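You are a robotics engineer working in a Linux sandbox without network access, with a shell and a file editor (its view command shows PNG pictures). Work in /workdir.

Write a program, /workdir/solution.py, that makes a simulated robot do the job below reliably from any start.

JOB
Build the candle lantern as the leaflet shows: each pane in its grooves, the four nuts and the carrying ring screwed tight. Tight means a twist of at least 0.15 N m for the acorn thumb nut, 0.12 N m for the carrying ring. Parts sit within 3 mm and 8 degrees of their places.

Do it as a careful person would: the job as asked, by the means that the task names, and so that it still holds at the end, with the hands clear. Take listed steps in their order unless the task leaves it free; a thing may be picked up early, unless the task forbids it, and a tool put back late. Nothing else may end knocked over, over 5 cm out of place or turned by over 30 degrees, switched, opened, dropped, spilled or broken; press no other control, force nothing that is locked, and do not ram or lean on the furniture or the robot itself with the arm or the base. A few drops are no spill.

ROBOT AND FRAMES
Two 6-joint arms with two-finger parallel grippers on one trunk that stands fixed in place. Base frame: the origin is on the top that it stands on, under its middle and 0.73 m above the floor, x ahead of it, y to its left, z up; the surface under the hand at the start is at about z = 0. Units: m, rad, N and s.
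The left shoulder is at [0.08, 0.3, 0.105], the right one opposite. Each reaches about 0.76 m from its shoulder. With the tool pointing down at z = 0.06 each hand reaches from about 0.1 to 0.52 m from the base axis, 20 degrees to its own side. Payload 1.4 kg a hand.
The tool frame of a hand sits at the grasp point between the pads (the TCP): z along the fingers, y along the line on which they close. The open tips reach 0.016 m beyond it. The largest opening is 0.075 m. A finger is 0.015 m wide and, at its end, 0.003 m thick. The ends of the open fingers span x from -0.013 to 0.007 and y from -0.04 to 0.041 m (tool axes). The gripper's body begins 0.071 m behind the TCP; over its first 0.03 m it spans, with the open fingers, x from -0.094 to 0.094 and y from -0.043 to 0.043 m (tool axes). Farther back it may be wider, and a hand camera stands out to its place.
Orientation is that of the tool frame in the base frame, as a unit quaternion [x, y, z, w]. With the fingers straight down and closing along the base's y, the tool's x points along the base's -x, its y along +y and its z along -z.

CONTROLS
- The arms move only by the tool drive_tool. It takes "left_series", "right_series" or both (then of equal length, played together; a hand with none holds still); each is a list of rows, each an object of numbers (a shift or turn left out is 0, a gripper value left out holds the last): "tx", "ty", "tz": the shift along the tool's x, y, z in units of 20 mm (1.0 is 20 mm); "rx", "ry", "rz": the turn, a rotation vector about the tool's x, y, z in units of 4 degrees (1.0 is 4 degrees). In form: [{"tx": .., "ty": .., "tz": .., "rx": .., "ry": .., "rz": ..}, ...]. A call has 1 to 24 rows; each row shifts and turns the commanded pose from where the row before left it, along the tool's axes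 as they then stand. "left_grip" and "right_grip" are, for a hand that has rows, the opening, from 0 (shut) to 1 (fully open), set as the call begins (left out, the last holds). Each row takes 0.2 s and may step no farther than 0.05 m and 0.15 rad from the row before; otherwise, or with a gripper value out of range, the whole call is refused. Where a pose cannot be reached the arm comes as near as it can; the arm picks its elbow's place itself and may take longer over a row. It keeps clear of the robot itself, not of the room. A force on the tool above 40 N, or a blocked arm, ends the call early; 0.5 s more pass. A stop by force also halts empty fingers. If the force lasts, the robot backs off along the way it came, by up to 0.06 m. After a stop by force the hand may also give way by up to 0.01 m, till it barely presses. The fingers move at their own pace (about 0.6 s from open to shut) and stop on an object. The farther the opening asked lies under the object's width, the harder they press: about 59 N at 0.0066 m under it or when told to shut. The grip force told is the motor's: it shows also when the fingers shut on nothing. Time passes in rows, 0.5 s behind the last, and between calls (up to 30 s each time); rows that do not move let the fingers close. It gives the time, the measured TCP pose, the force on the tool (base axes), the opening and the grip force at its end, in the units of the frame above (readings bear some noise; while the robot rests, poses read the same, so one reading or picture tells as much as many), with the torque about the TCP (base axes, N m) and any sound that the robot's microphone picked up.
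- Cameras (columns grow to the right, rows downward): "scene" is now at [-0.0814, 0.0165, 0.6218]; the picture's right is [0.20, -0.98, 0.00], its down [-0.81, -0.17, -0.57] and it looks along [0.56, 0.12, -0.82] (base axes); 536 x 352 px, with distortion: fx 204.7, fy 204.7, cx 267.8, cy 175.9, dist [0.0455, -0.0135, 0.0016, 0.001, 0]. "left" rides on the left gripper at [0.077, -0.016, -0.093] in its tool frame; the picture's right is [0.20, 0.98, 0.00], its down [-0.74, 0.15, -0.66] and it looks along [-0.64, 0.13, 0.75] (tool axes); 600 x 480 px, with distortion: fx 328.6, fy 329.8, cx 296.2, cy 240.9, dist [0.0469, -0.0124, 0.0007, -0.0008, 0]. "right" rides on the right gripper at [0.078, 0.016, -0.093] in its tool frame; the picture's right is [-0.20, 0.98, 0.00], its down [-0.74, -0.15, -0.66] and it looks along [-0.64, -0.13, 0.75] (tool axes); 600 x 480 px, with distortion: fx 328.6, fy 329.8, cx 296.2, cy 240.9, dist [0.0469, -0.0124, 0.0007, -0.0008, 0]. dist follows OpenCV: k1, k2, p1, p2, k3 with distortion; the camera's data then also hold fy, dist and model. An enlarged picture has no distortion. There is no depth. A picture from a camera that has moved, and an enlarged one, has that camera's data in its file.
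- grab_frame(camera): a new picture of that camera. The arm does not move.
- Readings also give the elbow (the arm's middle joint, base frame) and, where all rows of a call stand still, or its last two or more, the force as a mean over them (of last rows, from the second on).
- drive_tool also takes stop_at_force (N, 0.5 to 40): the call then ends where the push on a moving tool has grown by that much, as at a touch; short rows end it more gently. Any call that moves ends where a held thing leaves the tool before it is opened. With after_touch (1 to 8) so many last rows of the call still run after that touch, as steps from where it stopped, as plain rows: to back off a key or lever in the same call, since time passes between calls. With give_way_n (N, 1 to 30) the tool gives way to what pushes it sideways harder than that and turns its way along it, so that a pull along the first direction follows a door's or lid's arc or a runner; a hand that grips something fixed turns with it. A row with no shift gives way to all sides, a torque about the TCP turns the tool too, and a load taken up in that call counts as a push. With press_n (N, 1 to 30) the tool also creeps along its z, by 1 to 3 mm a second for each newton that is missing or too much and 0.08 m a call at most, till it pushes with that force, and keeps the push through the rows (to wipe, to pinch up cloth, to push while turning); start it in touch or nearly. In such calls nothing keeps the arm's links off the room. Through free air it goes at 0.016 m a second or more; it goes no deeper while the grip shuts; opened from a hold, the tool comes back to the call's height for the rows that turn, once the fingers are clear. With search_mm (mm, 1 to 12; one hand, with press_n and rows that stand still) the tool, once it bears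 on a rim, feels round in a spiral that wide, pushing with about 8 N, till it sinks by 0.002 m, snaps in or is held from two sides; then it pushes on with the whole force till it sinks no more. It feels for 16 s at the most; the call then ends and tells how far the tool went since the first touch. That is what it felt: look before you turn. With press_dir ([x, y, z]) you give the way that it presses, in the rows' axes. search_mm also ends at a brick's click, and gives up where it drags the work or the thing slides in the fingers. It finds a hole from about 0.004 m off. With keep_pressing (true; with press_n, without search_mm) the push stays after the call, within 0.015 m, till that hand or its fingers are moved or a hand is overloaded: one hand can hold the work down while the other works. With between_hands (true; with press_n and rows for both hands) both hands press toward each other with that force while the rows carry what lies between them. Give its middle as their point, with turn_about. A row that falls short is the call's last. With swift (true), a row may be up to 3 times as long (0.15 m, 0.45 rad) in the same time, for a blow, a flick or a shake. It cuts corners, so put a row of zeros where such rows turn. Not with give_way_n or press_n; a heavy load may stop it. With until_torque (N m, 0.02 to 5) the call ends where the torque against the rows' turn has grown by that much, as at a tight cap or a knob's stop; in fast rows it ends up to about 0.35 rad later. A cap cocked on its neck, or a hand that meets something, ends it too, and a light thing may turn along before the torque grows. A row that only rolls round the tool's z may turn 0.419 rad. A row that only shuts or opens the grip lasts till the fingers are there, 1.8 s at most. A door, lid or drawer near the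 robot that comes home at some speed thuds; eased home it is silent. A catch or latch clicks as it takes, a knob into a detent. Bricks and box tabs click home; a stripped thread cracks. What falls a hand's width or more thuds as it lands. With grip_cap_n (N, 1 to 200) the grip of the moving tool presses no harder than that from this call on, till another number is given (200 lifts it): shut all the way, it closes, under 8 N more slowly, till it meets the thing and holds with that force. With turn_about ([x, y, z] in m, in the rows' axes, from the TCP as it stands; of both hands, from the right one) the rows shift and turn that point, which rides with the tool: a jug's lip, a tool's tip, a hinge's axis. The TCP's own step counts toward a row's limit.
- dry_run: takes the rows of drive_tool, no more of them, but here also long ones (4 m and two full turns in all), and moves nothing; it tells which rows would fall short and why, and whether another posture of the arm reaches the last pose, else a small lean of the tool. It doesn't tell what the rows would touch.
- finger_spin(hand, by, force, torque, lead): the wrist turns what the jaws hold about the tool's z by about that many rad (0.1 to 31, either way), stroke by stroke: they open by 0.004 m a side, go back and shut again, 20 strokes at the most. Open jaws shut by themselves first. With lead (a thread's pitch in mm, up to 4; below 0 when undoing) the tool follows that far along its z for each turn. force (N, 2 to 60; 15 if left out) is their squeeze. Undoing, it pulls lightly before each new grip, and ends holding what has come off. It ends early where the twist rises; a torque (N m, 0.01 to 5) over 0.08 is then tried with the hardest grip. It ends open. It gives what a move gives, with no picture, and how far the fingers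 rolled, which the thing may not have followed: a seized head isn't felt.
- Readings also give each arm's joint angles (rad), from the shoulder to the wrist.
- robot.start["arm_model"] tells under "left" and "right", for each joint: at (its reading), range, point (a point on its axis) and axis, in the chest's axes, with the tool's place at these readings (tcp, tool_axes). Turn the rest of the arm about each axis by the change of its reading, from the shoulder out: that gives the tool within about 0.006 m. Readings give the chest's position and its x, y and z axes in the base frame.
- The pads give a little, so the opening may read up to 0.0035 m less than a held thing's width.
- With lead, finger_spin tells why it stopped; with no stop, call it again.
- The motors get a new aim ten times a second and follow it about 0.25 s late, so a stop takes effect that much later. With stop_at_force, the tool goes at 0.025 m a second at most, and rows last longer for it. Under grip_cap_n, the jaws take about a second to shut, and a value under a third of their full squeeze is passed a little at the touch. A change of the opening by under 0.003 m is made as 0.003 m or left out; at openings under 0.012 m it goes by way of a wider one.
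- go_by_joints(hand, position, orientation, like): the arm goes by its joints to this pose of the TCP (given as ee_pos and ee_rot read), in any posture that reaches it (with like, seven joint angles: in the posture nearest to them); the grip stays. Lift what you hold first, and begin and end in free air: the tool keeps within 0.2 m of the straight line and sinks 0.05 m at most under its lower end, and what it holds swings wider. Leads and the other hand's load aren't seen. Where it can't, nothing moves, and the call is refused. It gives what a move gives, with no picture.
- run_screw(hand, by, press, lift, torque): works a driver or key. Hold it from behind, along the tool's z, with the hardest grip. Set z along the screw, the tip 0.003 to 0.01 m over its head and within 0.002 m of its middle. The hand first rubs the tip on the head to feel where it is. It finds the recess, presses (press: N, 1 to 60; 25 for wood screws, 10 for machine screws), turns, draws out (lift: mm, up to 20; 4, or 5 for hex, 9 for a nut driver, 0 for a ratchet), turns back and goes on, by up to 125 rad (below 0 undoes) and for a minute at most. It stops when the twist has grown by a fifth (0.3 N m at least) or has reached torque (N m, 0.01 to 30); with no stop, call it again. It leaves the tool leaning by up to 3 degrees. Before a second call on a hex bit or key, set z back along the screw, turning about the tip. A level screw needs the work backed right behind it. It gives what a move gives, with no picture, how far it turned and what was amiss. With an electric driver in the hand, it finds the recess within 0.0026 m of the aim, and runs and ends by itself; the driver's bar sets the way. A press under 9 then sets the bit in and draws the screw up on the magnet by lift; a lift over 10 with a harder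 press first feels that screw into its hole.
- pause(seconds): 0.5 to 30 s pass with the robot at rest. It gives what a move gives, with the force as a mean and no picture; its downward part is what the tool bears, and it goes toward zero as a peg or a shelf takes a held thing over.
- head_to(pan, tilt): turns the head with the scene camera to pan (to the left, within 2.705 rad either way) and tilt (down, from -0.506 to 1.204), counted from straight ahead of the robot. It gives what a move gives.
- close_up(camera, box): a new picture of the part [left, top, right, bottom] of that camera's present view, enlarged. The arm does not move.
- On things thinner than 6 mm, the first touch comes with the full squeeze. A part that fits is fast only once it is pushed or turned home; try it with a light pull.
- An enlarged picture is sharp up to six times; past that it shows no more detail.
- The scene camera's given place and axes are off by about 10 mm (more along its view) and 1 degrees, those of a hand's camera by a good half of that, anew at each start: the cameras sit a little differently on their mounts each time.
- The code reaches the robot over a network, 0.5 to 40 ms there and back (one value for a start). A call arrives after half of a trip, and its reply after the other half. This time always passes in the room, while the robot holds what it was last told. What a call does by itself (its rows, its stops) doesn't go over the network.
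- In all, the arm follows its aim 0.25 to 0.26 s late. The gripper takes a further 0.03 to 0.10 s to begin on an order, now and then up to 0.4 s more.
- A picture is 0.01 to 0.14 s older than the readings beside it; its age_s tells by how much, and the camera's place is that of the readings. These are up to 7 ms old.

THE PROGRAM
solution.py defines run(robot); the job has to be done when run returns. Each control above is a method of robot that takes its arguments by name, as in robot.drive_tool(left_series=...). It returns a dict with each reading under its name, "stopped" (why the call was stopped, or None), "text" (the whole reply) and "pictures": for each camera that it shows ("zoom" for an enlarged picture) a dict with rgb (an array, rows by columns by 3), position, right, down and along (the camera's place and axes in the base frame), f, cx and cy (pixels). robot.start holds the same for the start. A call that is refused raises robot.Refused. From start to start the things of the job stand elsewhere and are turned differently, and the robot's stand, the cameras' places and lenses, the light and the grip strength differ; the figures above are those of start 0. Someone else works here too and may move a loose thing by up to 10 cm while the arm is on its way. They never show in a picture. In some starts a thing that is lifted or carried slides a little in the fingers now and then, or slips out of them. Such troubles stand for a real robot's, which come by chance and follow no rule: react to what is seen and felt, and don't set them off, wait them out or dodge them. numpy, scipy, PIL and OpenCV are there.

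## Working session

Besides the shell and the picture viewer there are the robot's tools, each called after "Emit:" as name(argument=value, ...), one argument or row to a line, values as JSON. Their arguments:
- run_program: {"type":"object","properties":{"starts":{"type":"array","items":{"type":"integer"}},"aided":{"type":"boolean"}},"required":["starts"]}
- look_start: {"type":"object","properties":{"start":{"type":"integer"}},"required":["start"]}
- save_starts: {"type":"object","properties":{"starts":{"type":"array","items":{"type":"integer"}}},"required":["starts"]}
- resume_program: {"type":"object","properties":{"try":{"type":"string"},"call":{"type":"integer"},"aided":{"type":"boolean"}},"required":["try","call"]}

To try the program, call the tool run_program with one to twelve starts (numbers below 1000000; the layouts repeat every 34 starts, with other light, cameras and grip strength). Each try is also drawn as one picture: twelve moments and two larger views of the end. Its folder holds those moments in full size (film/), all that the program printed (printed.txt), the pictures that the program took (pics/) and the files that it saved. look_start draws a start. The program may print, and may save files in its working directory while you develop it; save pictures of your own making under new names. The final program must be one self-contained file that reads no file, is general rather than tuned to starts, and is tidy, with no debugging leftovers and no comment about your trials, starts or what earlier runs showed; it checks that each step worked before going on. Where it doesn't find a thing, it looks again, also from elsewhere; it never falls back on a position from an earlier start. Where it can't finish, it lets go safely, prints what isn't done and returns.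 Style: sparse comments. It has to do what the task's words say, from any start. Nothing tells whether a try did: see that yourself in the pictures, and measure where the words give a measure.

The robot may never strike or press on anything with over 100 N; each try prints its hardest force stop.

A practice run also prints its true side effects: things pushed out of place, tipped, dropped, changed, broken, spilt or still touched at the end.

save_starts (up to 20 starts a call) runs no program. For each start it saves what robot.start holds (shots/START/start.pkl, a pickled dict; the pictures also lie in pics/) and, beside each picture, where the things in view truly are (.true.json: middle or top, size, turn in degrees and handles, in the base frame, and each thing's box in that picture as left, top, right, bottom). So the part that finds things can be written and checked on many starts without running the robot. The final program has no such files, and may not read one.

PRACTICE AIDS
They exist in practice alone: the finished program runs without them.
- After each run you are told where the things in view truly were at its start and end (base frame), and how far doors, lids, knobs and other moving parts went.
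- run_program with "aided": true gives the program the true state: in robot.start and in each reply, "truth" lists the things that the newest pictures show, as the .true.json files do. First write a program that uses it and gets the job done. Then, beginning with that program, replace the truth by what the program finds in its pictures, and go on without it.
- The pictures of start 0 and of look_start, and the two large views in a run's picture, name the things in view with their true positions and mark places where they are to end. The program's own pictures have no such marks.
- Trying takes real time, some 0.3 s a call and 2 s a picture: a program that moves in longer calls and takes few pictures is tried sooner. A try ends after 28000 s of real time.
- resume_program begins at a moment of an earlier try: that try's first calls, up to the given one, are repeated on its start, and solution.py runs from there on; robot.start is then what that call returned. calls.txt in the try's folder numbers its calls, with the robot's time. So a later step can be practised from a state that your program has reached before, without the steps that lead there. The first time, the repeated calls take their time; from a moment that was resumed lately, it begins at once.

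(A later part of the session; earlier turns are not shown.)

Emit:
run_program(
  starts=[31,65,99,27,61,95,24,51,21],
)

```text
start 31: the program ran to its end; ended at 572 s after 297 calls; force stops 0; side effects: none; picture: runs/052_start31/film.png
truly, at the start (base frame, m): lantern base middle [0.157, -0.12, 0.079], turned -86.0 degrees; candle socket middle [0.159, 0.039, 0.018], turned 151.0 degrees; wax candle middle [0.142, 0.302, 0.032], turned -106.0 degrees; grooved corner post middle [0.313, 0.251, 0.01], turned -78.0 degrees; amber pane middle [0.411, -0.188, 0.067], turned -91.0 degrees; grooved corner post middle [0.324, 0.318, 0.01], turned -95.0 degrees; amber pane middle [0.459, -0.189, 0.067], turned -91.0 degrees; grooved corner post middle [0.333, 0.369, 0.01], turned -92.0 degrees; amber pane middle [0.495, -0.19, 0.067], turned -91.0 degrees; grooved corner post middle [0.278, 0.462, 0.01], turned -94.0 degrees; amber pane middle [0.537, -0.191, 0.067], turned -91.0 degrees; lantern roof middle [0.462, 0.087, 0.037], turned -90.0 degrees; acorn thumb nut middle [0.38, -0.295, 0.015], turned -156.0 degrees; acorn thumb nut middle [0.291, 0.17, 0.015], turned -178.0 degrees; acorn thumb nut middle [0.31, 0.121, 0.015], turned -82.0 degrees; acorn thumb nut middle [0.277, -0.105, 0.015], turned -59.0 degrees
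truly, at the end (base frame, m): lantern base middle [0.192, -0.024, 0.079], turned -155.0 degrees; candle socket middle [0.192, -0.024, 0.036], turned -9.0 degrees; wax candle middle [0.142, 0.302, 0.032], turned -106.0 degrees; grooved corner post middle [0.313, 0.251, 0.01], turned -78.0 degrees; amber pane middle [0.411, -0.188, 0.067], turned -91.0 degrees; grooved corner post middle [0.324, 0.318, 0.01], turned -95.0 degrees; amber pane middle [0.459, -0.189, 0.067], turned -91.0 degrees; grooved corner post middle [0.333, 0.369, 0.01], turned -92.0 degrees; amber pane middle [0.495, -0.19, 0.067], turned -91.0 degrees; amber pane middle [0.537, -0.191, 0.067], turned -91.0 degrees; lantern roof middle [0.462, 0.087, 0.037], turned -90.0 degrees; acorn thumb nut middle [0.38, -0.295, 0.015], turned -156.0 degrees; acorn thumb nut middle [0.291, 0.17, 0.015], turned -178.0 degrees; acorn thumb nut middle [0.31, 0.121, 0.015], turned -82.0 degrees; acorn thumb nut middle [0.33, -0.059, 0.011], turned -53.0 degrees; carrying ring middle [0.428, -0.051, 0.029], turned 10.0 degrees
TROUBLE the nut slipped out of the fingers 78
TROUBLE the candle is not where it was 205
TROUBLE the candle was missed by the fingers 231
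TROUBLE the candle is not where it was 243
TROUBLE the candle is not where it was 255
TROUBLE the candle cannot be brought to its place 265
TROUBLE the candle cannot be brought to its place 275
TROUBLE the candle cannot be brought to its place 285
TROUBLE the candle is not where it was 297
too many

start 65: the program ran to its end; ended at 411 s after 247 calls; force stops 0; side effects: none; picture: runs/052_start65/film.png
truly, at the start (base frame, m): lantern base middle [0.157, -0.12, 0.079], turned -86.0 degrees; candle socket middle [0.159, 0.039, 0.018], turned 151.0 degrees; wax candle middle [0.142, 0.302, 0.032], turned -106.0 degrees; grooved corner post middle [0.313, 0.251, 0.01], turned -78.0 degrees; amber pane middle [0.411, -0.188, 0.067], turned -91.0 degrees; grooved corner post middle [0.324, 0.318, 0.01], turned -95.0 degrees; amber pane middle [0.459, -0.189, 0.067], turned -91.0 degrees; grooved corner post middle [0.333, 0.369, 0.01], turned -92.0 degrees; amber pane middle [0.495, -0.19, 0.067], turned -91.0 degrees; grooved corner post middle [0.278, 0.462, 0.01], turned -94.0 degrees; amber pane middle [0.537, -0.191, 0.067], turned -91.0 degrees; lantern roof middle [0.462, 0.087, 0.037], turned -90.0 degrees; acorn thumb nut middle [0.38, -0.295, 0.015], turned -156.0 degrees; acorn thumb nut middle [0.291, 0.17, 0.015], turned -178.0 degrees; acorn thumb nut middle [0.31, 0.121, 0.015], turned -82.0 degrees; acorn thumb nut middle [0.277, -0.105, 0.015], turned -59.0 degrees
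truly, at the end (base frame, m): lantern base middle [0.254, -0.078, 0.079], turned -50.0 degrees; candle socket middle [0.255, -0.079, 0.036], turned 85.0 degrees; wax candle middle [0.255, -0.078, 0.07], turned -158.0 degrees; grooved corner post middle [0.313, 0.251, 0.01], turned -78.0 degrees; amber pane middle [0.411, -0.188, 0.067], turned -91.0 degrees; grooved corner post middle [0.328, -0.084, 0.081], turned -140.0 degrees; amber pane middle [0.459, -0.189, 0.067], turned -91.0 degrees; grooved corner post middle [0.333, 0.369, 0.01], turned -92.0 degrees; amber pane middle [0.495, -0.19, 0.067], turned -91.0 degrees; grooved corner post middle [0.278, 0.462, 0.01], turned -94.0 degrees; amber pane middle [0.537, -0.191, 0.067], turned -91.0 degrees; lantern roof middle [0.462, 0.087, 0.037], turned -90.0 degrees; acorn thumb nut middle [0.38, -0.295, 0.015], turned -156.0 degrees; acorn thumb nut middle [0.291, 0.17, 0.015], turned -178.0 degrees; acorn thumb nut middle [0.31, 0.121, 0.015], turned -82.0 degrees; acorn thumb nut middle [0.349, 0.046, 0.015], turned 7.0 degrees
enough 247

start 99: the program ran to its end; ended at 595 s after 373 calls; force stops 0; side effects: none; picture: runs/052_start99/film.png
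truly, at the start (base frame, m): lantern base middle [0.157, -0.12, 0.079], turned -86.0 degrees; candle socket middle [0.159, 0.039, 0.018], turned 151.0 degrees; wax candle middle [0.142, 0.302, 0.032], turned -106.0 degrees; grooved corner post middle [0.313, 0.251, 0.01], turned -78.0 degrees; amber pane middle [0.411, -0.188, 0.067], turned -91.0 degrees; grooved corner post middle [0.324, 0.318, 0.01], turned -95.0 degrees; amber pane middle [0.459, -0.189, 0.067], turned -91.0 degrees; grooved corner post middle [0.333, 0.369, 0.01], turned -92.0 degrees; amber pane middle [0.495, -0.19, 0.067], turned -91.0 degrees; grooved corner post middle [0.278, 0.462, 0.01], turned -94.0 degrees; amber pane middle [0.537, -0.191, 0.067], turned -91.0 degrees; lantern roof middle [0.462, 0.087, 0.037], turned -90.0 degrees; acorn thumb nut middle [0.38, -0.295, 0.015], turned -156.0 degrees; acorn thumb nut middle [0.291, 0.17, 0.015], turned -178.0 degrees; acorn thumb nut middle [0.31, 0.121, 0.015], turned -82.0 degrees; acorn thumb nut middle [0.277, -0.105, 0.015], turned -59.0 degrees
truly, at the end (base frame, m): lantern base middle [0.194, -0.015, 0.079], turned -150.0 degrees; candle socket middle [0.194, -0.015, 0.036], turned 148.0 degrees; wax candle middle [0.195, -0.015, 0.07], turned -168.0 degrees; grooved corner post middle [0.313, 0.251, 0.01], turned -78.0 degrees; amber pane middle [0.411, -0.188, 0.067], turned -91.0 degrees; grooved corner post middle [0.175, -0.086, 0.081], turned 120.0 degrees; amber pane middle [0.459, -0.189, 0.067], turned -91.0 degrees; grooved corner post middle [0.333, 0.369, 0.01], turned -92.0 degrees; amber pane middle [0.495, -0.19, 0.067], turned -91.0 degrees; grooved corner post middle [0.278, 0.462, 0.01], turned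 -94.0 degrees; amber pane middle [0.537, -0.191, 0.067], turned -91.0 degrees; lantern roof middle [0.462, 0.087, 0.037], turned -90.0 degrees; acorn thumb nut middle [0.38, -0.295, 0.015], turned -156.0 degrees; acorn thumb nut middle [0.291, 0.17, 0.015], turned -178.0 degrees; acorn thumb nut middle [0.31, 0.121, 0.015], turned -82.0 degrees; acorn thumb nut middle [0.353, 0.052, 0.015], turned -120.0 degrees
TROUBLE the candle was missed by the fingers 196
TROUBLE the candle cannot be brought to its place 210
TROUBLE the candle is not where it was 222
TROUBLE the candle was missed by the fingers 247
enough 373

start 27: the program ran to its end; ended at 563 s after 325 calls; force stops 0; side effects: none; picture: runs/052_start27/film.png
truly, at the start (base frame, m): lantern base middle [0.083, 0.12, 0.079], turned -64.0 degrees; candle socket middle [0.676, 0.304, 0.018], turned 45.0 degrees; wax candle middle [0.36, -0.087, 0.032], turned 164.0 degrees; grooved corner post middle [0.462, 0.294, 0.01], turned -121.0 degrees; amber pane middle [0.176, 0.026, 0.067], turned -146.0 degrees; grooved corner post middle [0.6, 0.215, 0.01], turned -134.0 degrees; amber pane middle [0.202, -0.013, 0.067], turned -146.0 degrees; grooved corner post middle [0.537, 0.358, 0.01], turned -108.0 degrees; amber pane middle [0.223, -0.044, 0.067], turned -146.0 degrees; grooved corner post middle [0.656, 0.465, 0.01], turned -162.0 degrees; amber pane middle [0.246, -0.078, 0.067], turned -146.0 degrees; lantern roof middle [0.519, 0.079, 0.037], turned 38.0 degrees; acorn thumb nut middle [0.309, -0.14, 0.015], turned 124.0 degrees; acorn thumb nut middle [0.282, 0.063, 0.015], turned 61.0 degrees; acorn thumb nut middle [0.531, 0.225, 0.015], turned 41.0 degrees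; acorn thumb nut middle [0.29, 0.243, 0.015], turned 128.0 degrees
truly, at the end (base frame, m): lantern base middle [0.345, 0.12, 0.079], turned 53.0 degrees; candle socket middle [0.345, 0.12, 0.036], turned 82.0 degrees; wax candle middle [0.344, 0.12, 0.07], turned -74.0 degrees; grooved corner post middle [0.271, 0.111, 0.081], turned -38.0 degrees; amber pane middle [0.178, 0.026, 0.067], turned -147.0 degrees; grooved corner post middle [0.6, 0.215, 0.01], turned -134.0 degrees; amber pane middle [0.204, -0.014, 0.067], turned -147.0 degrees; grooved corner post middle [0.537, 0.358, 0.01], turned -108.0 degrees; amber pane middle [0.223, -0.044, 0.067], turned -147.0 degrees; grooved corner post middle [0.656, 0.465, 0.01], turned -162.0 degrees; amber pane middle [0.246, -0.08, 0.067], turned -147.0 degrees; lantern roof middle [0.519, 0.079, 0.037], turned 38.0 degrees; acorn thumb nut middle [0.309, -0.14, 0.015], turned 124.0 degrees; acorn thumb nut middle [0.25, 0.336, 0.015], turned 133.0 degrees; acorn thumb nut middle [0.531, 0.225, 0.015], turned 41.0 degrees; acorn thumb nut middle [0.345, -0.189, 0.015], turned 94.0 degrees
enough 325

start 61: the program ran to its end; ended at 485 s after 301 calls; force stops 0; side effects: none; picture: runs/052_start61/film.png
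truly, at the start (base frame, m): lantern base middle [0.083, 0.12, 0.079], turned -64.0 degrees; candle socket middle [0.676, 0.304, 0.018], turned 45.0 degrees; wax candle middle [0.36, -0.087, 0.032], turned 164.0 degrees; grooved corner post middle [0.462, 0.294, 0.01], turned -121.0 degrees; amber pane middle [0.176, 0.026, 0.067], turned -146.0 degrees; grooved corner post middle [0.6, 0.215, 0.01], turned -134.0 degrees; amber pane middle [0.202, -0.013, 0.067], turned -146.0 degrees; grooved corner post middle [0.537, 0.358, 0.01], turned -108.0 degrees; amber pane middle [0.223, -0.044, 0.067], turned -146.0 degrees; grooved corner post middle [0.656, 0.465, 0.01], turned -162.0 degrees; amber pane middle [0.246, -0.078, 0.067], turned -146.0 degrees; lantern roof middle [0.519, 0.079, 0.037], turned 38.0 degrees; acorn thumb nut middle [0.309, -0.14, 0.015], turned 124.0 degrees; acorn thumb nut middle [0.282, 0.063, 0.015], turned 61.0 degrees; acorn thumb nut middle [0.531, 0.225, 0.015], turned 41.0 degrees; acorn thumb nut middle [0.29, 0.243, 0.015], turned 128.0 degrees
truly, at the end (base frame, m): lantern base middle [0.284, 0.131, 0.079], turned 45.0 degrees; candle socket middle [0.283, 0.131, 0.036], turned 75.0 degrees; wax candle middle [0.284, 0.131, 0.07], turned -114.0 degrees; grooved corner post middle [0.209, 0.131, 0.081], turned -44.0 degrees; amber pane middle [0.176, 0.026, 0.067], turned -146.0 degrees; grooved corner post middle [0.6, 0.215, 0.01], turned -134.0 degrees; amber pane middle [0.202, -0.013, 0.067], turned -146.0 degrees; grooved corner post middle [0.537, 0.358, 0.01], turned -108.0 degrees; amber pane middle [0.223, -0.044, 0.067], turned -146.0 degrees; grooved corner post middle [0.656, 0.465, 0.01], turned -162.0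 degrees; amber pane middle [0.246, -0.078, 0.067], turned -146.0 degrees; lantern roof middle [0.519, 0.079, 0.037], turned 38.0 degrees; acorn thumb nut middle [0.309, -0.14, 0.015], turned 124.0 degrees; acorn thumb nut middle [0.265, 0.041, 0.015], turned 57.0 degrees; acorn thumb nut middle [0.531, 0.225, 0.015], turned 41.0 degrees; acorn thumb nut middle [0.395, -0.012, 0.015], turned 74.0 degrees
TROUBLE the nut is not where it was 73
enough 301

start 95: the program ran to its end; ended at 562 s after 339 calls; force stops 0; side effects: none; picture: runs/052_start95/film.png
truly, at the start (base frame, m): lantern base middle [0.083, 0.12, 0.079], turned -64.0 degrees; candle socket middle [0.676, 0.304, 0.018], turned 45.0 degrees; wax candle middle [0.36, -0.087, 0.032], turned 164.0 degrees; grooved corner post middle [0.462, 0.294, 0.01], turned -121.0 degrees; amber pane middle [0.176, 0.026, 0.067], turned -146.0 degrees; grooved corner post middle [0.6, 0.215, 0.01], turned -134.0 degrees; amber pane middle [0.202, -0.013, 0.067], turned -146.0 degrees; grooved corner post middle [0.537, 0.358, 0.01], turned -108.0 degrees; amber pane middle [0.223, -0.044, 0.067], turned -146.0 degrees; grooved corner post middle [0.656, 0.465, 0.01], turned -162.0 degrees; amber pane middle [0.246, -0.078, 0.067], turned -146.0 degrees; lantern roof middle [0.519, 0.079, 0.037], turned 38.0 degrees; acorn thumb nut middle [0.309, -0.14, 0.015], turned 124.0 degrees; acorn thumb nut middle [0.282, 0.063, 0.015], turned 61.0 degrees; acorn thumb nut middle [0.531, 0.225, 0.015], turned 41.0 degrees; acorn thumb nut middle [0.29, 0.243, 0.015], turned 128.0 degrees
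truly, at the end (base frame, m): lantern base middle [0.301, 0.108, 0.079], turned -35.0 degrees; candle socket middle [0.302, 0.108, 0.036], turned -23.0 degrees; wax candle middle [0.302, 0.109, 0.07], turned -154.0 degrees; grooved corner post middle [0.373, 0.122, 0.081], turned -124.0 degrees; amber pane middle [0.176, 0.026, 0.067], turned -146.0 degrees; grooved corner post middle [0.6, 0.215, 0.01], turned -134.0 degrees; amber pane middle [0.202, -0.013, 0.067], turned -146.0 degrees; grooved corner post middle [0.537, 0.358, 0.01], turned -108.0 degrees; amber pane middle [0.223, -0.044, 0.067], turned -146.0 degrees; grooved corner post middle [0.656, 0.465, 0.01], turned -162.0 degrees; amber pane middle [0.246, -0.078, 0.067], turned -146.0 degrees; lantern roof middle [0.519, 0.079, 0.037], turned 38.0 degrees; acorn thumb nut middle [0.309, -0.14, 0.015], turned 124.0 degrees; acorn thumb nut middle [0.372, -0.165, 0.015], turned 70.0 degrees; acorn thumb nut middle [0.531, 0.225, 0.015], turned 40.0 degrees; acorn thumb nut middle [0.298, -0.212, 0.015], turned 10.0 degrees
TROUBLE the ring slipped out of the fingers 91
enough 339

start 24: the program ran to its end; ended at 289 s after 188 calls; force stops 0; side effects: none; picture: runs/052_start24/film.png
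truly, at the start (base frame, m): lantern base middle [0.338, -0.131, 0.079], turned -50.0 degrees; candle socket middle [0.04, 0.151, 0.018], turned 111.0 degrees; wax candle middle [0.162, -0.122, 0.032], turned 122.0 degrees; grooved corner post middle [0.268, 0.09, 0.01], turned -40.0 degrees; amber pane middle [0.578, -0.306, 0.067], turned -78.0 degrees; grooved corner post middle [0.136, 0.05, 0.01], turned -67.0 degrees; amber pane middle [0.624, -0.297, 0.067], turned -78.0 degrees; grooved corner post middle [0.201, 0.222, 0.01], turned -36.0 degrees; amber pane middle [0.66, -0.289, 0.067], turned -78.0 degrees; grooved corner post middle [0.092, 0.102, 0.01], turned -39.0 degrees; amber pane middle [0.701, -0.28, 0.067], turned -78.0 degrees; lantern roof middle [0.408, 0.043, 0.037], turned -37.0 degrees; acorn thumb nut middle [0.493, -0.252, 0.015], turned 58.0 degrees; acorn thumb nut middle [0.284, -0.281, 0.015], turned 38.0 degrees; acorn thumb nut middle [0.133, -0.07, 0.015], turned -104.0 degrees; acorn thumb nut middle [0.239, -0.012, 0.015], turned 139.0 degrees
truly, at the end (base frame, m): lantern base middle [0.339, -0.131, 0.079], turned -50.0 degrees; candle socket middle [0.339, -0.131, 0.036], turned 76.0 degrees; wax candle middle [0.339, -0.131, 0.07], turned 133.0 degrees; grooved corner post middle [0.268, 0.09, 0.01], turned -40.0 degrees; amber pane middle [0.578, -0.306, 0.067], turned -78.0 degrees; grooved corner post middle [0.333, -0.205, 0.081], turned 40.0 degrees; amber pane middle [0.624, -0.297, 0.067], turned -78.0 degrees; grooved corner post middle [0.201, 0.222, 0.01], turned -36.0 degrees; amber pane middle [0.66, -0.289, 0.067], turned -78.0 degrees; grooved corner post middle [0.092, 0.102, 0.01], turned -39.0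 degrees; amber pane middle [0.701, -0.28, 0.067], turned -78.0 degrees; lantern roof middle [0.408, 0.043, 0.037], turned -37.0 degrees; acorn thumb nut middle [0.493, -0.252, 0.015], turned 58.0 degrees; acorn thumb nut middle [0.284, -0.281, 0.015], turned 38.0 degrees; acorn thumb nut middle [0.133, -0.07, 0.015], turned -104.0 degrees; acorn thumb nut middle [0.239, -0.012, 0.015], turned 139.0 degrees
enough 188

start 51: the program ran to its end; ended at 394 s after 247 calls; force stops 0; side effects: none; picture: runs/052_start51/film.png
truly, at the start (base frame, m): lantern base middle [0.144, -0.077, 0.079], turned -86.0 degrees; candle socket middle [0.14, -0.212, 0.018], turned -85.0 degrees; wax candle middle [0.336, -0.361, 0.032], turned -150.0 degrees; grooved corner post middle [0.305, 0.053, 0.01], turned -88.0 degrees; amber pane middle [0.385, -0.481, 0.067], turned -95.0 degrees; grooved corner post middle [0.466, 0.051, 0.01], turned -86.0 degrees; amber pane middle [0.432, -0.486, 0.067], turned -95.0 degrees; grooved corner post middle [0.424, 0.13, 0.01], turned -95.0 degrees; amber pane middle [0.468, -0.489, 0.067], turned -95.0 degrees; grooved corner post middle [0.285, 0.251, 0.01], turned -87.0 degrees; amber pane middle [0.51, -0.493, 0.067], turned -95.0 degrees; lantern roof middle [0.349, -0.145, 0.037], turned -90.0 degrees; acorn thumb nut middle [0.276, -0.347, 0.015], turned 70.0 degrees; acorn thumb nut middle [0.152, -0.565, 0.015], turned 59.0 degrees; acorn thumb nut middle [0.445, -0.052, 0.015], turned 171.0 degrees; acorn thumb nut middle [0.552, -0.319, 0.015], turned -179.0 degrees
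truly, at the end (base frame, m): lantern base middle [0.211, -0.048, 0.079], turned -31.0 degrees; candle socket middle [0.211, -0.048, 0.036], turned 108.0 degrees; wax candle middle [0.212, -0.048, 0.07], turned -60.0 degrees; grooved corner post middle [0.305, 0.053, 0.01], turned -88.0 degrees; amber pane middle [0.385, -0.481, 0.067], turned -95.0 degrees; amber pane middle [0.432, -0.486, 0.067], turned -95.0 degrees; amber pane middle [0.468, -0.489, 0.067], turned -95.0 degrees; grooved corner post middle [0.283, -0.031, 0.081], turned -121.0 degrees; lantern roof middle [0.349, -0.145, 0.037], turned -90.0 degrees; acorn thumb nut middle [0.276, -0.347, 0.015], turned 70.0 degrees; acorn thumb nut middle [0.152, -0.565, 0.015], turned 59.0 degrees; carrying ring middle [0.28, -0.263, 0.029], turned 36.0 degrees; lantern leaflet middle [0.644, -0.012, 0.133], turned -90.0 degrees
TROUBLE the post is not where it was 195
enough 247

start 21: the program ran to its end; ended at 407 s after 252 calls; force stops 0; side effects: none; picture: runs/052_start21/film.png
truly, at the start (base frame, m): lantern base middle [0.146, 0.061, 0.079], turned 88.0 degrees; candle socket middle [0.396, 0.144, 0.018], turned -23.0 degrees; wax candle middle [0.28, 0.106, 0.032], turned -125.0 degrees; grooved corner post middle [0.378, 0.249, 0.01], turned -100.0 degrees; amber pane middle [0.21, -0.269, 0.067], turned -77.0 degrees; grooved corner post middle [0.276, 0.298, 0.01], turned -90.0 degrees; amber pane middle [0.251, -0.259, 0.067], turned -77.0 degrees; grooved corner post middle [0.253, 0.349, 0.01], turned -98.0 degrees; amber pane middle [0.285, -0.248, 0.068], turned -77.0 degrees; grooved corner post middle [0.189, 0.4, 0.01], turned -86.0 degrees; amber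 pane middle [0.33, -0.24, 0.068], turned -76.0 degrees; lantern roof middle [0.344, -0.029, 0.037], turned -34.0 degrees; acorn thumb nut middle [0.432, -0.181, 0.015], turned 94.0 degrees; acorn thumb nut middle [0.122, -0.049, 0.015], turned 53.0 degrees; acorn thumb nut middle [0.223, -0.059, 0.015], turned -178.0 degrees; acorn thumb nut middle [0.53, -0.207, 0.015], turned -98.0 degrees
truly, at the end (base frame, m): lantern base middle [0.192, 0.035, 0.079], turned 127.0 degrees; candle socket middle [0.192, 0.035, 0.036], turned -31.0 degrees; wax candle middle [0.193, 0.036, 0.07], turned -158.0 degrees; grooved corner post middle [0.378, 0.249, 0.01], turned -100.0 degrees; amber pane middle [0.21, -0.269, 0.067], turned -77.0 degrees; grooved corner post middle [0.182, -0.038, 0.081], turned 128.0 degrees; amber pane middle [0.251, -0.259, 0.067], turned -77.0 degrees; grooved corner post middle [0.253, 0.349, 0.01], turned -98.0 degrees; amber pane middle [0.285, -0.248, 0.068], turned -77.0 degrees; grooved corner post middle [0.189, 0.4, 0.01], turned -86.0 degrees; amber pane middle [0.33, -0.24, 0.068], turned -76.0 degrees; lantern roof middle [0.344, -0.029, 0.037], turned -34.0 degrees; acorn thumb nut middle [0.432, -0.181, 0.015], turned 94.0 degrees; acorn thumb nut middle [0.32, 0.191, 0.015], turned 162.0 degrees; acorn thumb nut middle [0.53, -0.207, 0.015], turned -98.0 degrees; carrying ring middle [0.005, -0.158, 0.029], turned -178.0 degrees
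enough 252
```

```bash
cd /workdir; cut -c1-200 runs/052_start31/log.txt | grep -v 'rack seen' | grep -A200 'done advance so1' | head -70; echo; cut -c1-200 runs/052_start99/log.txt | grep -v 'rack seen' | grep -A200 'done advance so1' | head -70
```

```text
[406 c203 589s cpu88] done advance so1 ca0 po0 pa0 ro0 nu0 ri0
[407 c203 589s cpu89] plan candle 0.0 left [0.23, 0.0, 0.86, 1.36]
[408 c203 590s cpu89] relocate candle 1.068 [0.32 0.04]
   !! 204 drive_tool None ["left hand out of reach, approached as far as the arm can: row 20 (row 20: the arm would meet the robot's body; short by 0.005 m and 0.035 rad)"]
[409 c205 595s cpu89] locate candle 0.0 [0. 0. 0. 0. 0. 0.] [0. 0. 0. 0. 0. 0.]
[410 c205 595s cpu89] TROUBLE the candle is not where it was
[411 c215 613s cpu90] base False 0.931 [-0.09  0.24 -0.    0.03  0.    0.12]
[475 c215 630s cpu101] survey {'roof': 1, 'pane': 4, 'post': 4, 'socket': 0, 'candle': 1, 'ring': 1, 'nut': 4}
[476 c217 641s cpu102] examine candle
[483 c217 641s cpu102] examined candle [0.15 0.3  0.03] 0.066
[484 c217 642s cpu103] plan candle 0.0 left [0.32, 0.13, 0.86, 1.36]
[485 c217 642s cpu103] relocate candle 1.068 [0.32 0.04]
   !! 218 drive_tool None ["left hand out of reach, approached as far as the arm can: row 19 (row 19: the arm would meet the robot's body; short by 0.004 m and 0.035 rad)"]
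[486 c219 648s cpu103] locate candle 0.8 [-0.82  0.53  0.   -0.   -0.    0.01] [-0.47 -0.35  0.44 -0.05  0.15 -0.01]
   !! 220 drive_tool None ["left hand out of reach, approached as far as the arm can: row 2 (row 2: the arm would meet the robot's body; short by 0.004 m and 0.017 rad)"]
   !! 221 drive_tool None ["left hand out of reach, approached as far as the arm can: row 1 (row 1: the arm would meet the robot's body; short by 0.005 m and 0.035 rad)"]
   !! 222 drive_tool None ["left hand out of reach, approached as far as the arm can: row 1 (row 1: the arm would meet the robot's body; short by 0.005 m and 0.035 rad)"]
   !! 223 drive_tool None ["left hand out of reach, approached as far as the arm can: row 1 (row 1: the arm would meet the robot's body; short by 0.005 m and 0.035 rad)"]
[490 c224 651s cpu103] locate candle 0.833 [-0.08 -0.03  0.    0.   -0.   -0.  ] [-0.04  0.03  0.11 -0.    0.04 -0.  ]
   !! 225 drive_tool None ["left hand out of reach, approached as far as the arm can: row 2 (row 2: the arm would meet the robot's body; short by 0.005 m and 0.035 rad)"]
   !! 226 drive_tool None ["left hand out of reach, approached as far as the arm can: row 1 (row 1: the arm would meet the robot's body; short by 0.005 m and 0.035 rad)"]
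   !! 227 drive_tool None ["left hand out of reach, approached as far as the arm can: row 1 (row 1: the arm would meet the robot's body; short by 0.005 m and 0.035 rad)"]
   !! 228 drive_tool None ["left hand out of reach, approached as far as the arm can: row 1 (row 1: the arm would meet the robot's body; short by 0.005 m and 0.035 rad)"]
   !! 229 drive_tool None ["left hand out of reach, approached as far as the arm can: row 1 (row 1: the arm would meet the robot's body; short by 0.004 m and 0.017 rad)"]
[494 c229 655s cpu103] near grip [ -4.68  -9.15 -46.89   4.52  -4.15  -4.31]
[495 c229 655s cpu103] at grip [ -4.68  -9.15 -46.89   4.52  -4.15  -4.31]
[496 c231 657s cpu103] TROUBLE the candle was missed by the fingers
[497 c239 666s cpu104] base False 0.926 [-0.01  0.02 -0.01  0.03  0.   -0.01]
[561 c239 677s cpu114] survey {'roof': 1, 'pane': 4, 'post': 4, 'socket': 0, 'candle': 1, 'ring': 1, 'nut': 4}
[562 c241 688s cpu115] examine candle
[564 c241 688s cpu115] examined candle [0.14 0.3  0.03] 0.013
[565 c241 688s cpu115] plan candle 0.0 left [0.22, 0.0, 0.86, 1.37]
[566 c241 688s cpu115] relocate candle 1.068 [0.32 0.04]
   !! 242 drive_tool None ["left hand out of reach, approached as far as the arm can: row 15 (row 15: the arm would meet the robot's body; short by 0.004 m and 0.017 rad)"]
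[567 c243 693s cpu115] locate candle 0.0 [0. 0. 0. 0. 0. 0.] [0. 0. 0. 0. 0. 0.]
[568 c243 693s cpu115] TROUBLE the candle is not where it was
[569 c251 701s cpu116] base False 0.929 [-0.    0.01 -0.01  0.02 -0.    0.  ]
[634 c251 716s cpu128] survey {'roof': 1, 'pane': 4, 'post': 4, 'socket': 0, 'candle': 1, 'ring': 1, 'nut': 4}
[635 c253 731s cpu129] examine candle
[637 c253 731s cpu129] examined candle [0.14 0.3  0.03] 0.012
[638 c253 732s cpu129] plan candle 0.0 left [0.22, 0.0, 0.86, 1.37]
[639 c253 732s cpu129] relocate candle 1.068 [0.22 0.17]
   !! 254 drive_tool None ["left hand out of reach, approached as far as the arm can: row 16 (row 16: the arm would meet the robot's body; short by 0.007 m and 0.052 rad)"]
[640 c255 737s cpu129] locate candle 0.0 [0. 0. 0. 0. 0. 0.] [0. 0. 0. 0. 0. 0.]
[641 c255 737s cpu129] TROUBLE the candle is not where it was
[642 c263 749s cpu130] base False 0.931 [ 0.    0.03 -0.01  0.02 -0.01 -0.  ]
[705 c263 762s cpu142] survey {'roof': 1, 'pane': 4, 'post': 4, 'socket': 0, 'candle': 1, 'ring': 1, 'nut': 4}
[706 c265 777s cpu143] examine candle
[710 c265 777s cpu143] examined candle [0.14 0.3  0.03] 0.025
[711 c265 778s cpu143] plan candle 0.0 left [0.19, 0.0, 0.86, 1.37]
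[712 c265 778s cpu144] relocate candle 0.2 None
[713 c265 778s cpu144] relocate candle 0.2 None
[714 c265 778s cpu144] TROUBLE the candle cannot be brought to its place
[715 c273 787s cpu144] base False 0.934 [ 0.01  0.02 -0.01  0.02 -0.01  0.01]
[780 c273 800s cpu156] survey {'roof': 1, 'pane': 4, 'post': 4, 'socket': 0, 'candle': 1, 'ring': 1, 'nut': 4}
[781 c275 815s cpu157] examine candle
[785 c275 815s cpu157] examined candle [0.14 0.3  0.03] 0.052
[786 c275 815s cpu157] plan candle 0.0 left [0.18, 0.0, 0.86, 1.37]
[787 c275 815s cpu157] relocate candle 0.2 None
[788 c275 815s cpu157] relocate candle 0.2 None
[789 c275 815s cpu157] TROUBLE the candle cannot be brought to its place
[790 c283 825s cpu158] base False 0.934 [ 0.    0.01 -0.01  0.02 -0.01 -0.01]
[853 c283 837s cpu169] survey {'roof': 1, 'pane': 4, 'post': 4, 'socket': 0, 'candle': 1, 'ring': 1, 'nut': 4}
[854 c285 848s cpu170] examine candle
[857 c285 848s cpu170] examined candle [0.14 0.3  0.03] 0.025
[858 c285 848s cpu170] plan candle 0.0 left [0.19, 0.0, 0.86, 1.37]
[859 c285 848s cpu170] relocate candle 0.2 None
[860 c285 848s cpu171] relocate candle 0.2 None
[861 c285 848s cpu171] TROUBLE the candle cannot be brought to its place
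[862 c293 856s cpu171] base False 0.929 [ 0.    0.01 -0.01  0.02 -0.01 -0.01]

[273 c183 518s cpu63] done advance so1 ca0 po0 pa0 ro0 nu0 ri0
[274 c183 519s cpu63] plan candle 0.0 left [0.28, 0.0, 0.9, 1.36]
[275 c183 519s cpu64] relocate candle 1.068 [0.17 0.14]
[276 c185 524s cpu64] locate candle 0.636 [ 0.25 -0.18 -0.   -0.    0.    0.  ] [ 0.07  0.09 -0.9  -0.09  0.    0.01]
[280 c190 528s cpu64] locate candle 0.556 [ 0.08 -0.23 -0.   -0.    0.    0.  ] [ 0.05  0.15 -0.05 -0.01  0.    0.  ]
   !! 194 drive_tool None ["left hand out of reach, approached as far as the arm can: row 1 (row 1: the arm would meet the robot's body; short by 0.004 m and 0.0 rad)"]
[284 c194 531s cpu64] near grip [ -1.21  -0.2  -26.95  -0.23  -0.46  -0.2 ]
[285 c194 531s cpu64] at grip [ -1.21  -0.2  -26.95  -0.23  -0.46  -0.2 ]
   !! 196 drive_tool None ["left hand out of reach, approached as far as the arm can: row 1 (row 1: the arm would meet the robot's body; short by 0.004 m and 0.0 rad)"]
[286 c196 533s cpu64] TROUBLE the candle was missed by the fingers
[287 c208 553s cpu65] base False 0.939 [-0.18 -0.06 -0.01  0.02 -0.01  0.08]
[324 c208 564s cpu73] survey {'roof': 1, 'pane': 4, 'post': 4, 'socket': 0, 'candle': 1, 'ring': 1, 'nut': 4}
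[325 c210 577s cpu74] examine candle
[327 c210 577s cpu74] examined candle [0.14 0.3  0.03] 0.033
[328 c210 577s cpu74] plan candle 0.0 left [0.05, 0.0, 0.9, 1.36]
[329 c210 577s cpu74] relocate candle 0.2 None
[330 c210 577s cpu74] relocate candle 0.2 None
[331 c210 577s cpu74] TROUBLE the candle cannot be brought to its place
[332 c218 587s cpu74] base False 0.937 [ 0.    0.01 -0.01  0.02 -0.01 -0.01]
[369 c218 596s cpu82] survey {'roof': 1, 'pane': 4, 'post': 4, 'socket': 0, 'candle': 1, 'ring': 1, 'nut': 4}
[370 c220 608s cpu83] examine candle
[380 c220 609s cpu83] examined candle [0.14 0.3  0.03] 0.064
[381 c220 609s cpu83] plan candle 0.0 left [0.23, 0.0, 0.9, 1.36]
[382 c220 609s cpu84] relocate candle 1.068 [0.22 0.17]
[383 c222 614s cpu84] locate candle 0.0 [0. 0. 0. 0. 0. 0.] [0. 0. 0. 0. 0. 0.]
[384 c222 614s cpu84] TROUBLE the candle is not where it was
[385 c231 627s cpu85] base False 0.938 [ 0.02  0.03 -0.01  0.02 -0.01  0.  ]
[422 c231 642s cpu93] survey {'roof': 1, 'pane': 4, 'post': 4, 'socket': 0, 'candle': 1, 'ring': 1, 'nut': 4}
[423 c233 655s cpu94] examine candle
[427 c233 655s cpu94] examined candle [0.14 0.3  0.03] 0.014
[428 c233 655s cpu94] plan candle 0.0 left [0.23, 0.0, 0.9, 1.36]
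[429 c233 656s cpu95] relocate candle 1.068 [0.22 0.17]
   !! 234 drive_tool None ["left hand out of reach, approached as far as the arm can: row 17 (row 17: the arm would meet the robot's body; short by 0.004 m and 0.017 rad)"]
[430 c235 660s cpu95] locate candle 0.692 [-0.94 -0.92  0.    0.   -0.    0.  ] [-0.52  0.64  1.23  0.12 -0.02 -0.01]
   !! 236 drive_tool None ["left hand out of reach, approached as far as the arm can: row 2 (row 2: the arm would meet the robot's body; short by 0.004 m and 0.017 rad)"]
   !! 237 drive_tool None ["left hand out of reach, approached as far as the arm can: row 1 (row 1: the arm would meet the robot's body; short by 0.004 m and 0.017 rad)"]
   !! 238 drive_tool None ["left hand out of reach, approached as far as the arm can: row 1 (row 1: the arm would meet the robot's body; short by 0.004 m and 0.017 rad)"]
   !! 239 drive_tool None ["left hand out of reach, approached as far as the arm can: row 1 (row 1: the arm would meet the robot's body; short by 0.005 m and 0.017 rad)"]
[434 c240 664s cpu95] locate candle 0.692 [-0.09 -0.1   0.    0.   -0.    0.  ] [-0.03  0.08  0.34  0.03 -0.   -0.  ]
   !! 241 drive_tool None ["left hand out of reach, approached as far as the arm can: row 2 (row 2: the arm would meet the robot's body; short by 0.003 m and 0.017 rad)"]
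   !! 242 drive_tool None ["left hand out of reach, approached as far as the arm can: row 1 (row 1: the arm would meet the robot's body; short by 0.004 m and 0.017 rad)"]
   !! 243 drive_tool None ["left hand out of reach, approached as far as the arm can: row 1 (row 1: the arm would meet the robot's body; short by 0.005 m and 0.017 rad)"]
   !! 244 drive_tool None ["left hand out of reach, approached as far as the arm can: row 1 (row 1: the arm would meet the robot's body; short by 0.005 m and 0.017 rad)"]
   !! 245 drive_tool None ["left hand out of reach, approached as far as the arm can: row 1 (row 1: the arm would meet the robot's body; short by 0.004 m and 0.017 rad)"]
[438 c245 668s cpu95] near grip [ -3.97   0.28 -46.59   2.99  -4.64  -1.6 ]
[439 c245 668s cpu95] at grip [ -3.97   0.28 -46.59   2.99  -4.64  -1.6 ]
[440 c247 670s cpu95] TROUBLE the candle was missed by the fingers
[441 c255 679s cpu95] base False 0.931 [ 0.   -0.01 -0.01  0.01 -0.01 -0.  ]
[478 c255 688s cpu103] survey {'roof': 1, 'pane': 4, 'post': 4, 'socket': 0, 'candle': 1, 'ring': 1, 'nut': 4}
[479 c257 697s cpu104] examine candle
[481 c257 697s cpu104] examined candle [0.14 0.3  0.03] 0.004
[482 c257 697s cpu104] plan candle 0.0 left [0.22, 0.0, 0.9, 1.36]
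[483 c257 698s cpu104] relocate candle 1.068 [0.22 0.17]
[484 c259 703s cpu104] locate candle 0.636 [ 0.05 -0.3  -0.   -0.    0.    0.  ] [-0.06  0.17 -0.96 -0.09  0.    0.01]
[488 c264 707s cpu105] locate candle 0.636 [ 0.26 -0.02 -0.   -0.    0.    0.  ] [ 0.17  0.01 -0.15 -0.02  0.    0.  ]
[492 c268 710s cpu105] near grip [-1.87  0.72 -1.86  0.06 -0.39 -0.64]
[495 c269 711s cpu105] at grip [-0.77 -0.03 -0.53  0.03 -0.26  0.06]
[496 c270 712s cpu105] gripped candle 34.0 23.3 0.0 [-0.4  0.7 -0.1]
   !! 271 drive_tool None ["left hand out of reach, approached as far as the arm can: row 1 (row 1: the arm would meet the robot's body; short by 0.005 m and 0.0 rad)"]
[499 c280 730s cpu105] examine candle
[512 c280 731s cpu106] examined candle [0.22 0.17 0.03] 0.0
[513 c280 732s cpu106] plan candle 1.068 right [1.52, 1.52, 0.9, 1.36]
[514 c285 753s cpu107] locate candle 0.921 [ 0.12  0.32  0.   -0.   -0.   -0.04] [ 1.04 -0.21  1.67 -0.03  0.23  0.02]
[516 c287 755s cpu107] locate candle 0.912 [-0.3   0.37 -0.   -0.   -0.   -0.02] [-0.52 -0.23 -0.53 -0.03  0.04  0.02]
[518 c289 758s cpu107] near grip [-1.05  0.34 -2.19 -0.28 -0.16  0.09]
[521 c290 758s cpu107] at grip [ 0.1   0.62 -0.47 -0.14 -0.15  0.16]
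[522 c291 760s cpu107] gripped candle 34.0 24.8 0.0 [1.5 4.  3.7]
[524 c295 771s cpu107] inspect candle [0.8, 0.89, 0.77, 0.93] 0.223 [ 1.05  0.37  0.59 -0.02  0.   -0.07] [-0.78  2.27 -1.4   0.24 -0.1  -0.45] [-0.46 -0.34 -0.01  0.03 -0.13 -0.07]
[525 c295 771s cpu107] miss [-2.09  1.59  0.37 -0.35  0.    0.17] [1.4 5.2 2.6]
[527 c298 778s cpu107] inspect candle [0.8, 0.86, 0.91, 0.92] 0.177 [-0.57  0.12  0.72  0.07  0.59 -0.08] [ 1.22 -0.71  0.86 -0.55  0.29  0.31] [ 0.54 -0.02  0.    0.04  0.04  0.03]
```

```bash
cd /workdir; cut -c1-260 /tmp/fall.txt; ls runs/052_start31/*.jpg | tail -12; ls runs/052_start31/ck*
```

```text
31 tour 9 9 site0.00 (drag 114,18) (mv nut 1.0) (mv ring 1.0) (mv candle 0.4) site0.89 soL0.4 caL0.0 (mv candle 1.1) caR1.1 site0.89 poL0.0>0.7 poL0.0>0.7 poL0.3>0.7 poL0.0>0.4 paR0.9 paR0.8 paR0.4 paL0.0>0.6 /6 roL1.1 nuL1.1 s145 nuL1.1 s140 nuR1.1 s140 nuR1.
24 tour 9 9 site1.00 soR0.4 caR1.1 site1.00 (mv ring 0.4) poL0.2>0.9 poL0.2>0.9 poL0.0>0.9 poL0.3>0.7 /6 paR1.1 paR0.6 paL0.0>0.5 /12 paL0.0>0.5 roL1.1 nuR1.1 s140 nuL1.1 s135 nuR1.1 s140 nuR1.0 s130 riL0.2 (mv ring 1.1) riR1.1 s114 sim 1259s cpu 38s
21 tour 9 9 site0.00 (drag 55,39) (mv nut 1.0) (mv nut 1.0) (mv ring 0.6) site0.77 soL0.8 caL1.1 site0.77 (mv ring 0.6) poL0.0>1.0 poL0.0>0.7 poL0.3>0.7 poL0.0>0.4 paL0.6 paL0.9 paR0.4 paL0.0>0.8 roR1.1 nuR1.1 s140 nuL1.1 s125 nuR0.9 s140 nuR0.9 s140 riL0.3 s1
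17 tour 9 9 site0.00 (drag 78,38) (mv post 1.0) (mv roof 1.0) (mv nut 0.7) site0.84 soL0.7 caR1.1 site0.84 (mv nut 0.7) poL0.3>0.8 poL0.0>0.7 poR0.3>0.8 poL0.0>0.9 paR1.1 paR0.7 paL0.0>0.8 paL0.0>0.9 roL1.1 nuR1.1 s119 nuR1.1 s135 nuL1.1 s144 nuR0.4 s140 riL1.
20 tour 9 9 site0.66 soL0.8 caR1.1 site0.66 poL0.7 poL0.0>0.9 poL0.6 poL0.0>0.9 paR0.7 paR0.7 paL0.0>0.6 paL0.0>0.5 roL1.1 nuL1.1 s144 nuL0.9 s145 nuR1.1 s140 nuL0.9 s135 riL1.1 s114 sim 1175s cpu 32s
15 tour 9 9 site0.00 (drag 59,5) (mv ring 1.0) site0.82 soR0.7 caR1.1 site0.82 poL0.0>0.7 poL0.0>0.9 poL0.0>0.7 poL0.0>0.8 paR0.7 paR0.4 paL0.0>0.6 paL0.0>0.6 roL1.1 nuR1.1 s144 nuL1.1 s135 nuR0.9 s140 nuR0.9 s139 riR1.1 s109 sim 1303s cpu 48s
25 tour 9 9 site1.00 soL0.8 caR1.1 site1.00 (mv nut 1.0) poL0.0>1.0 poL0.0>0.7 poL0.1>0.7 poL0.7 paR0.8 paR0.5 paR0.3 /6 paL0.0>0.5 roL1.1 nuL1.1 s145 nuR1.1 s145 nuL1.1 s130 nuR1.1 s135 riR0.6 s109 sim 1215s cpu 33s
29 tour 9 9 site0.00 (drag 11,8) (mv nut 0.9) site0.80 soL0.8 caL1.1 site0.80 (mv nut 0.9) poL0.0>0.9 poL0.4>0.7 poL0.0>0.5 poL0.0>0.4 paR0.9 paR0.7 paR0.7 paR0.3 roL1.1 nuR1.1 s144 nuL1.1 s144 nuR0.9 s140 nuL0.8 s130 riL1.1 s109 sim 1212s cpu 41s
30 tour 9 9 site0.99 soR0.8 caL1.1 site0.99 (mv post 0.9) poL0.4>0.8 poL0.0>0.9 poL0.0>0.9 poL0.0>0.5 paR0.9 paR0.8 paL0.0>0.7 paL0.0>0.7 roL1.1 nuR1.1 s140 nuR1.1 s140 nuL1.1 s140 nuL0.5 s140 riL1.1 s109 sim 1171s cpu 32s
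27 tour 9 9 site0.00 (drag 222,-43) (mv post 0.2) (mv nut 1.0) (mv socket 1.0) site0.00 (drag 114,-20) (mv post 0.2) (mv nut 1.0) (mv nut 1.0) site1.00 soL0.8 caL1.1 site1.00 (mv post 0.2) poL0.0>0.4 poL0.0>0.5 poL0.0>0.4 (rake 16 [0.   0.   0.   0.   0.   0. 
0 tour 9 9 site0.00 (drag 40,-28) (mv nut 1.0) (mv nut 1.0) (mv ring 1.0) site0.85 soL0.8 caL1.1 site0.85 poL0.1>0.9 poL0.3>0.7 poL0.1>0.9 poL0.0>0.4 paL1.1 paR1.1 paL1.0 paR1.0 roL1.1 nuR1.1 s140 nuL1.1 s135 nuL1.0 s140 nuR1.1 s135 riL1.1 s110 sim 1279s cpu 3
1 tour 9 9 site1.00 soL0.8 caL1.1 site1.00 poL0.0>0.9 poL0.5 poL0.0>1.0 poL0.0>0.4 paR0.5 paR0.4 paL0.0>0.6 paL0.0>0.6 roL1.1 nuR1.1 s145 nuL1.1 s140 nuR1.1 s125 nuL1.1 s140 riL0.6 s115 sim 1236s cpu 32s
2 tour 9 9 site0.76 soL0.7 caL1.1 site0.76 poL0.0>1.0 poL0.0>0.9 poL0.0>0.5 poL0.3>0.5 paL0.6 paR0.6 paR0.4 paL0.0>0.6 roL1.1 nuL1.1 s144 nuL1.1 s140 nuR1.1 s144 nuR0.9 s125 riR1.1 s110 sim 1212s cpu 32s
3 tour 9 9 site0.56 (drag 13,9) site0.73 soR0.8 caL0.9 site0.73 poL0.0>0.7 poL0.0>0.9 poL0.0>0.6 poR0.3>0.6 paR1.0 paR0.8 paL0.0>0.8 paL0.0>0.7 roL1.1 nuR1.1 s140 nuR1.1 s135 nuL1.1 s140 nuR1.0 s140 riR1.1 s109 sim 1225s cpu 30s
4 tour 9 9 site0.54 (drag 22,16) site0.89 soR0.8 caR1.1 site0.89 poL0.0>0.8 poL0.0>1.0 poL0.0>0.6 poL0.0>0.9 paR0.7 paR0.5 paL0.0>0.6 paL0.0>0.5 roL1.1 nuR1.1 s144 nuR1.1 s140 nuL1.1 s130 nuR0.9 s140 riL1.1 s114 sim 1228s cpu 32s
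5 tour 9 9 site0.66 soR0.8 caR1.1 site0.66 poL0.0>0.7 poL0.0>1.0 poL0.0>0.7 poL0.0>0.5 paR1.1 paR1.1 paL0.0>1.0 paL0.0>0.9 roL1.1 nuL1.1 s134 nuR1.1 s140 nuR1.1 s144 nuR1.1 s135 riL0.0 (mv ring 1.1) riL1.1 s109 sim 1221s cpu 32s
6 tour 9 9 site0.78 soR0.8 caR1.0 site0.78 poL0.0>0.7 poL0.0>0.8 poL0.0>0.7 poL0.0>0.7 paR1.1 paR1.1 paL0.0>1.0 paL0.0>0.9 roL1.1 nuR1.1 s135 nuL1.1 s140 nuR1.1 s140 nuR1.0 s144 riR0.5 s109 sim 1201s cpu 28s
7 tour 9 9 site0.00 (drag 64,-22) (mv roof 1.0) site0.84 soR0.7 caL1.1 site0.84 poL0.0>0.8 poL0.1>1.0 poL0.0>0.7 poR0.3>0.7 paR1.1 paR1.1 paL0.0>1.0 paL0.0>0.6 roL1.1 nuR1.1 s140 nuR1.1 s140 nuL1.1 s135 nuR1.1 s140 riR1.1 s109 sim 1245s cpu 42s
8 tour 9 9 site0.80 soR0.8 caR1.1 site0.80 poL0.0>1.0 poL0.0>0.9 poL0.9 poL0.0>0.7 paR1.1 paR1.1 paL0.0>1.0 paL0.0>0.6 roL1.1 nuL1.1 s140 nuR1.0 s140 nuR1.1 s140 nuR1.0 s130 riL1.1 s115 sim 1188s cpu 32s
9 tour 9 9 site0.55 (drag 21,-15) (mv nut 1.0) (mv ring 0.8) site0.88 soR0.8 caR1.1 site0.88 (mv ring 0.8) poL0.0>0.9 poL0.0>1.0 poL0.0>0.5 poR0.3>0.7 paR1.1 paR1.1 paL0.0>1.0 paL0.0>0.8 roR1.1 nuL1.1 s144 nuR1.1 s140 nuR1.1 s140 nuR0.9 s135 riR1.1 s115 sim 12
10 tour 9 9 site0.76 soL0.8 caR1.1 site0.76 (mv nut 0.5) (mv nut 1.0) poL0.0>1.0 poL0.8 poL0.0>0.8 poL0.0>0.7 paR1.1 paR1.1 paL0.0>0.9 paL0.0>0.5 roL1.1 nuL1.1 s144 nuR1.1 s144 nuR1.1 s140 nuR0.4 s134 riR1.1 s109 sim 1197s cpu 36s
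11 tour 9 9 site0.00 (drag 76,11) (mv roof 1.0) site1.00 soR0.8 caR1.1 site1.00 poL0.0>0.8 poL0.0>0.9 poL0.0>0.7 poL0.0>0.7 paR1.1 paR0.5 paL0.0>0.9 paL0.0>0.6 roL1.1 nuL1.1 s144 nuR1.1 s140 nuR1.0 s130 nuR0.9 s125 riL1.1 s110 sim 1261s cpu 24s
12 tour 9 9 site0.94 soR0.8 caL1.1 site0.94 (mv nut 1.0) poL0.8 poL0.0>0.9 poR0.3>0.7 poL0.0>0.6 paR1.1 paR0.9 paR0.5 paL0.0>0.8 roL1.1 nuR1.1 s140 nuL1.1 s119 nuR1.1 s140 nuR1.0 s135 riR1.1 s114 sim 1195s cpu 27s
runs/052_start31/L0221_locate.jpg
runs/052_start31/L0303_locate.jpg
runs/052_start31/L0305_locate.jpg
runs/052_start31/L0375_locate.jpg
runs/052_start31/L0378_locate.jpg
runs/052_start31/L0386_inspect.jpg
runs/052_start31/L0389_inspect.jpg
runs/052_start31/L0394_inspect.jpg
runs/052_start31/L0398_inspect.jpg
runs/052_start31/L0405_sits.jpg
runs/052_start31/L0486_locate.jpg
runs/052_start31/L0490_locate.jpg
runs/052_start31/ck_170.pkl
runs/052_start31/ck_203.pkl
runs/052_start31/ck_68.pkl
```

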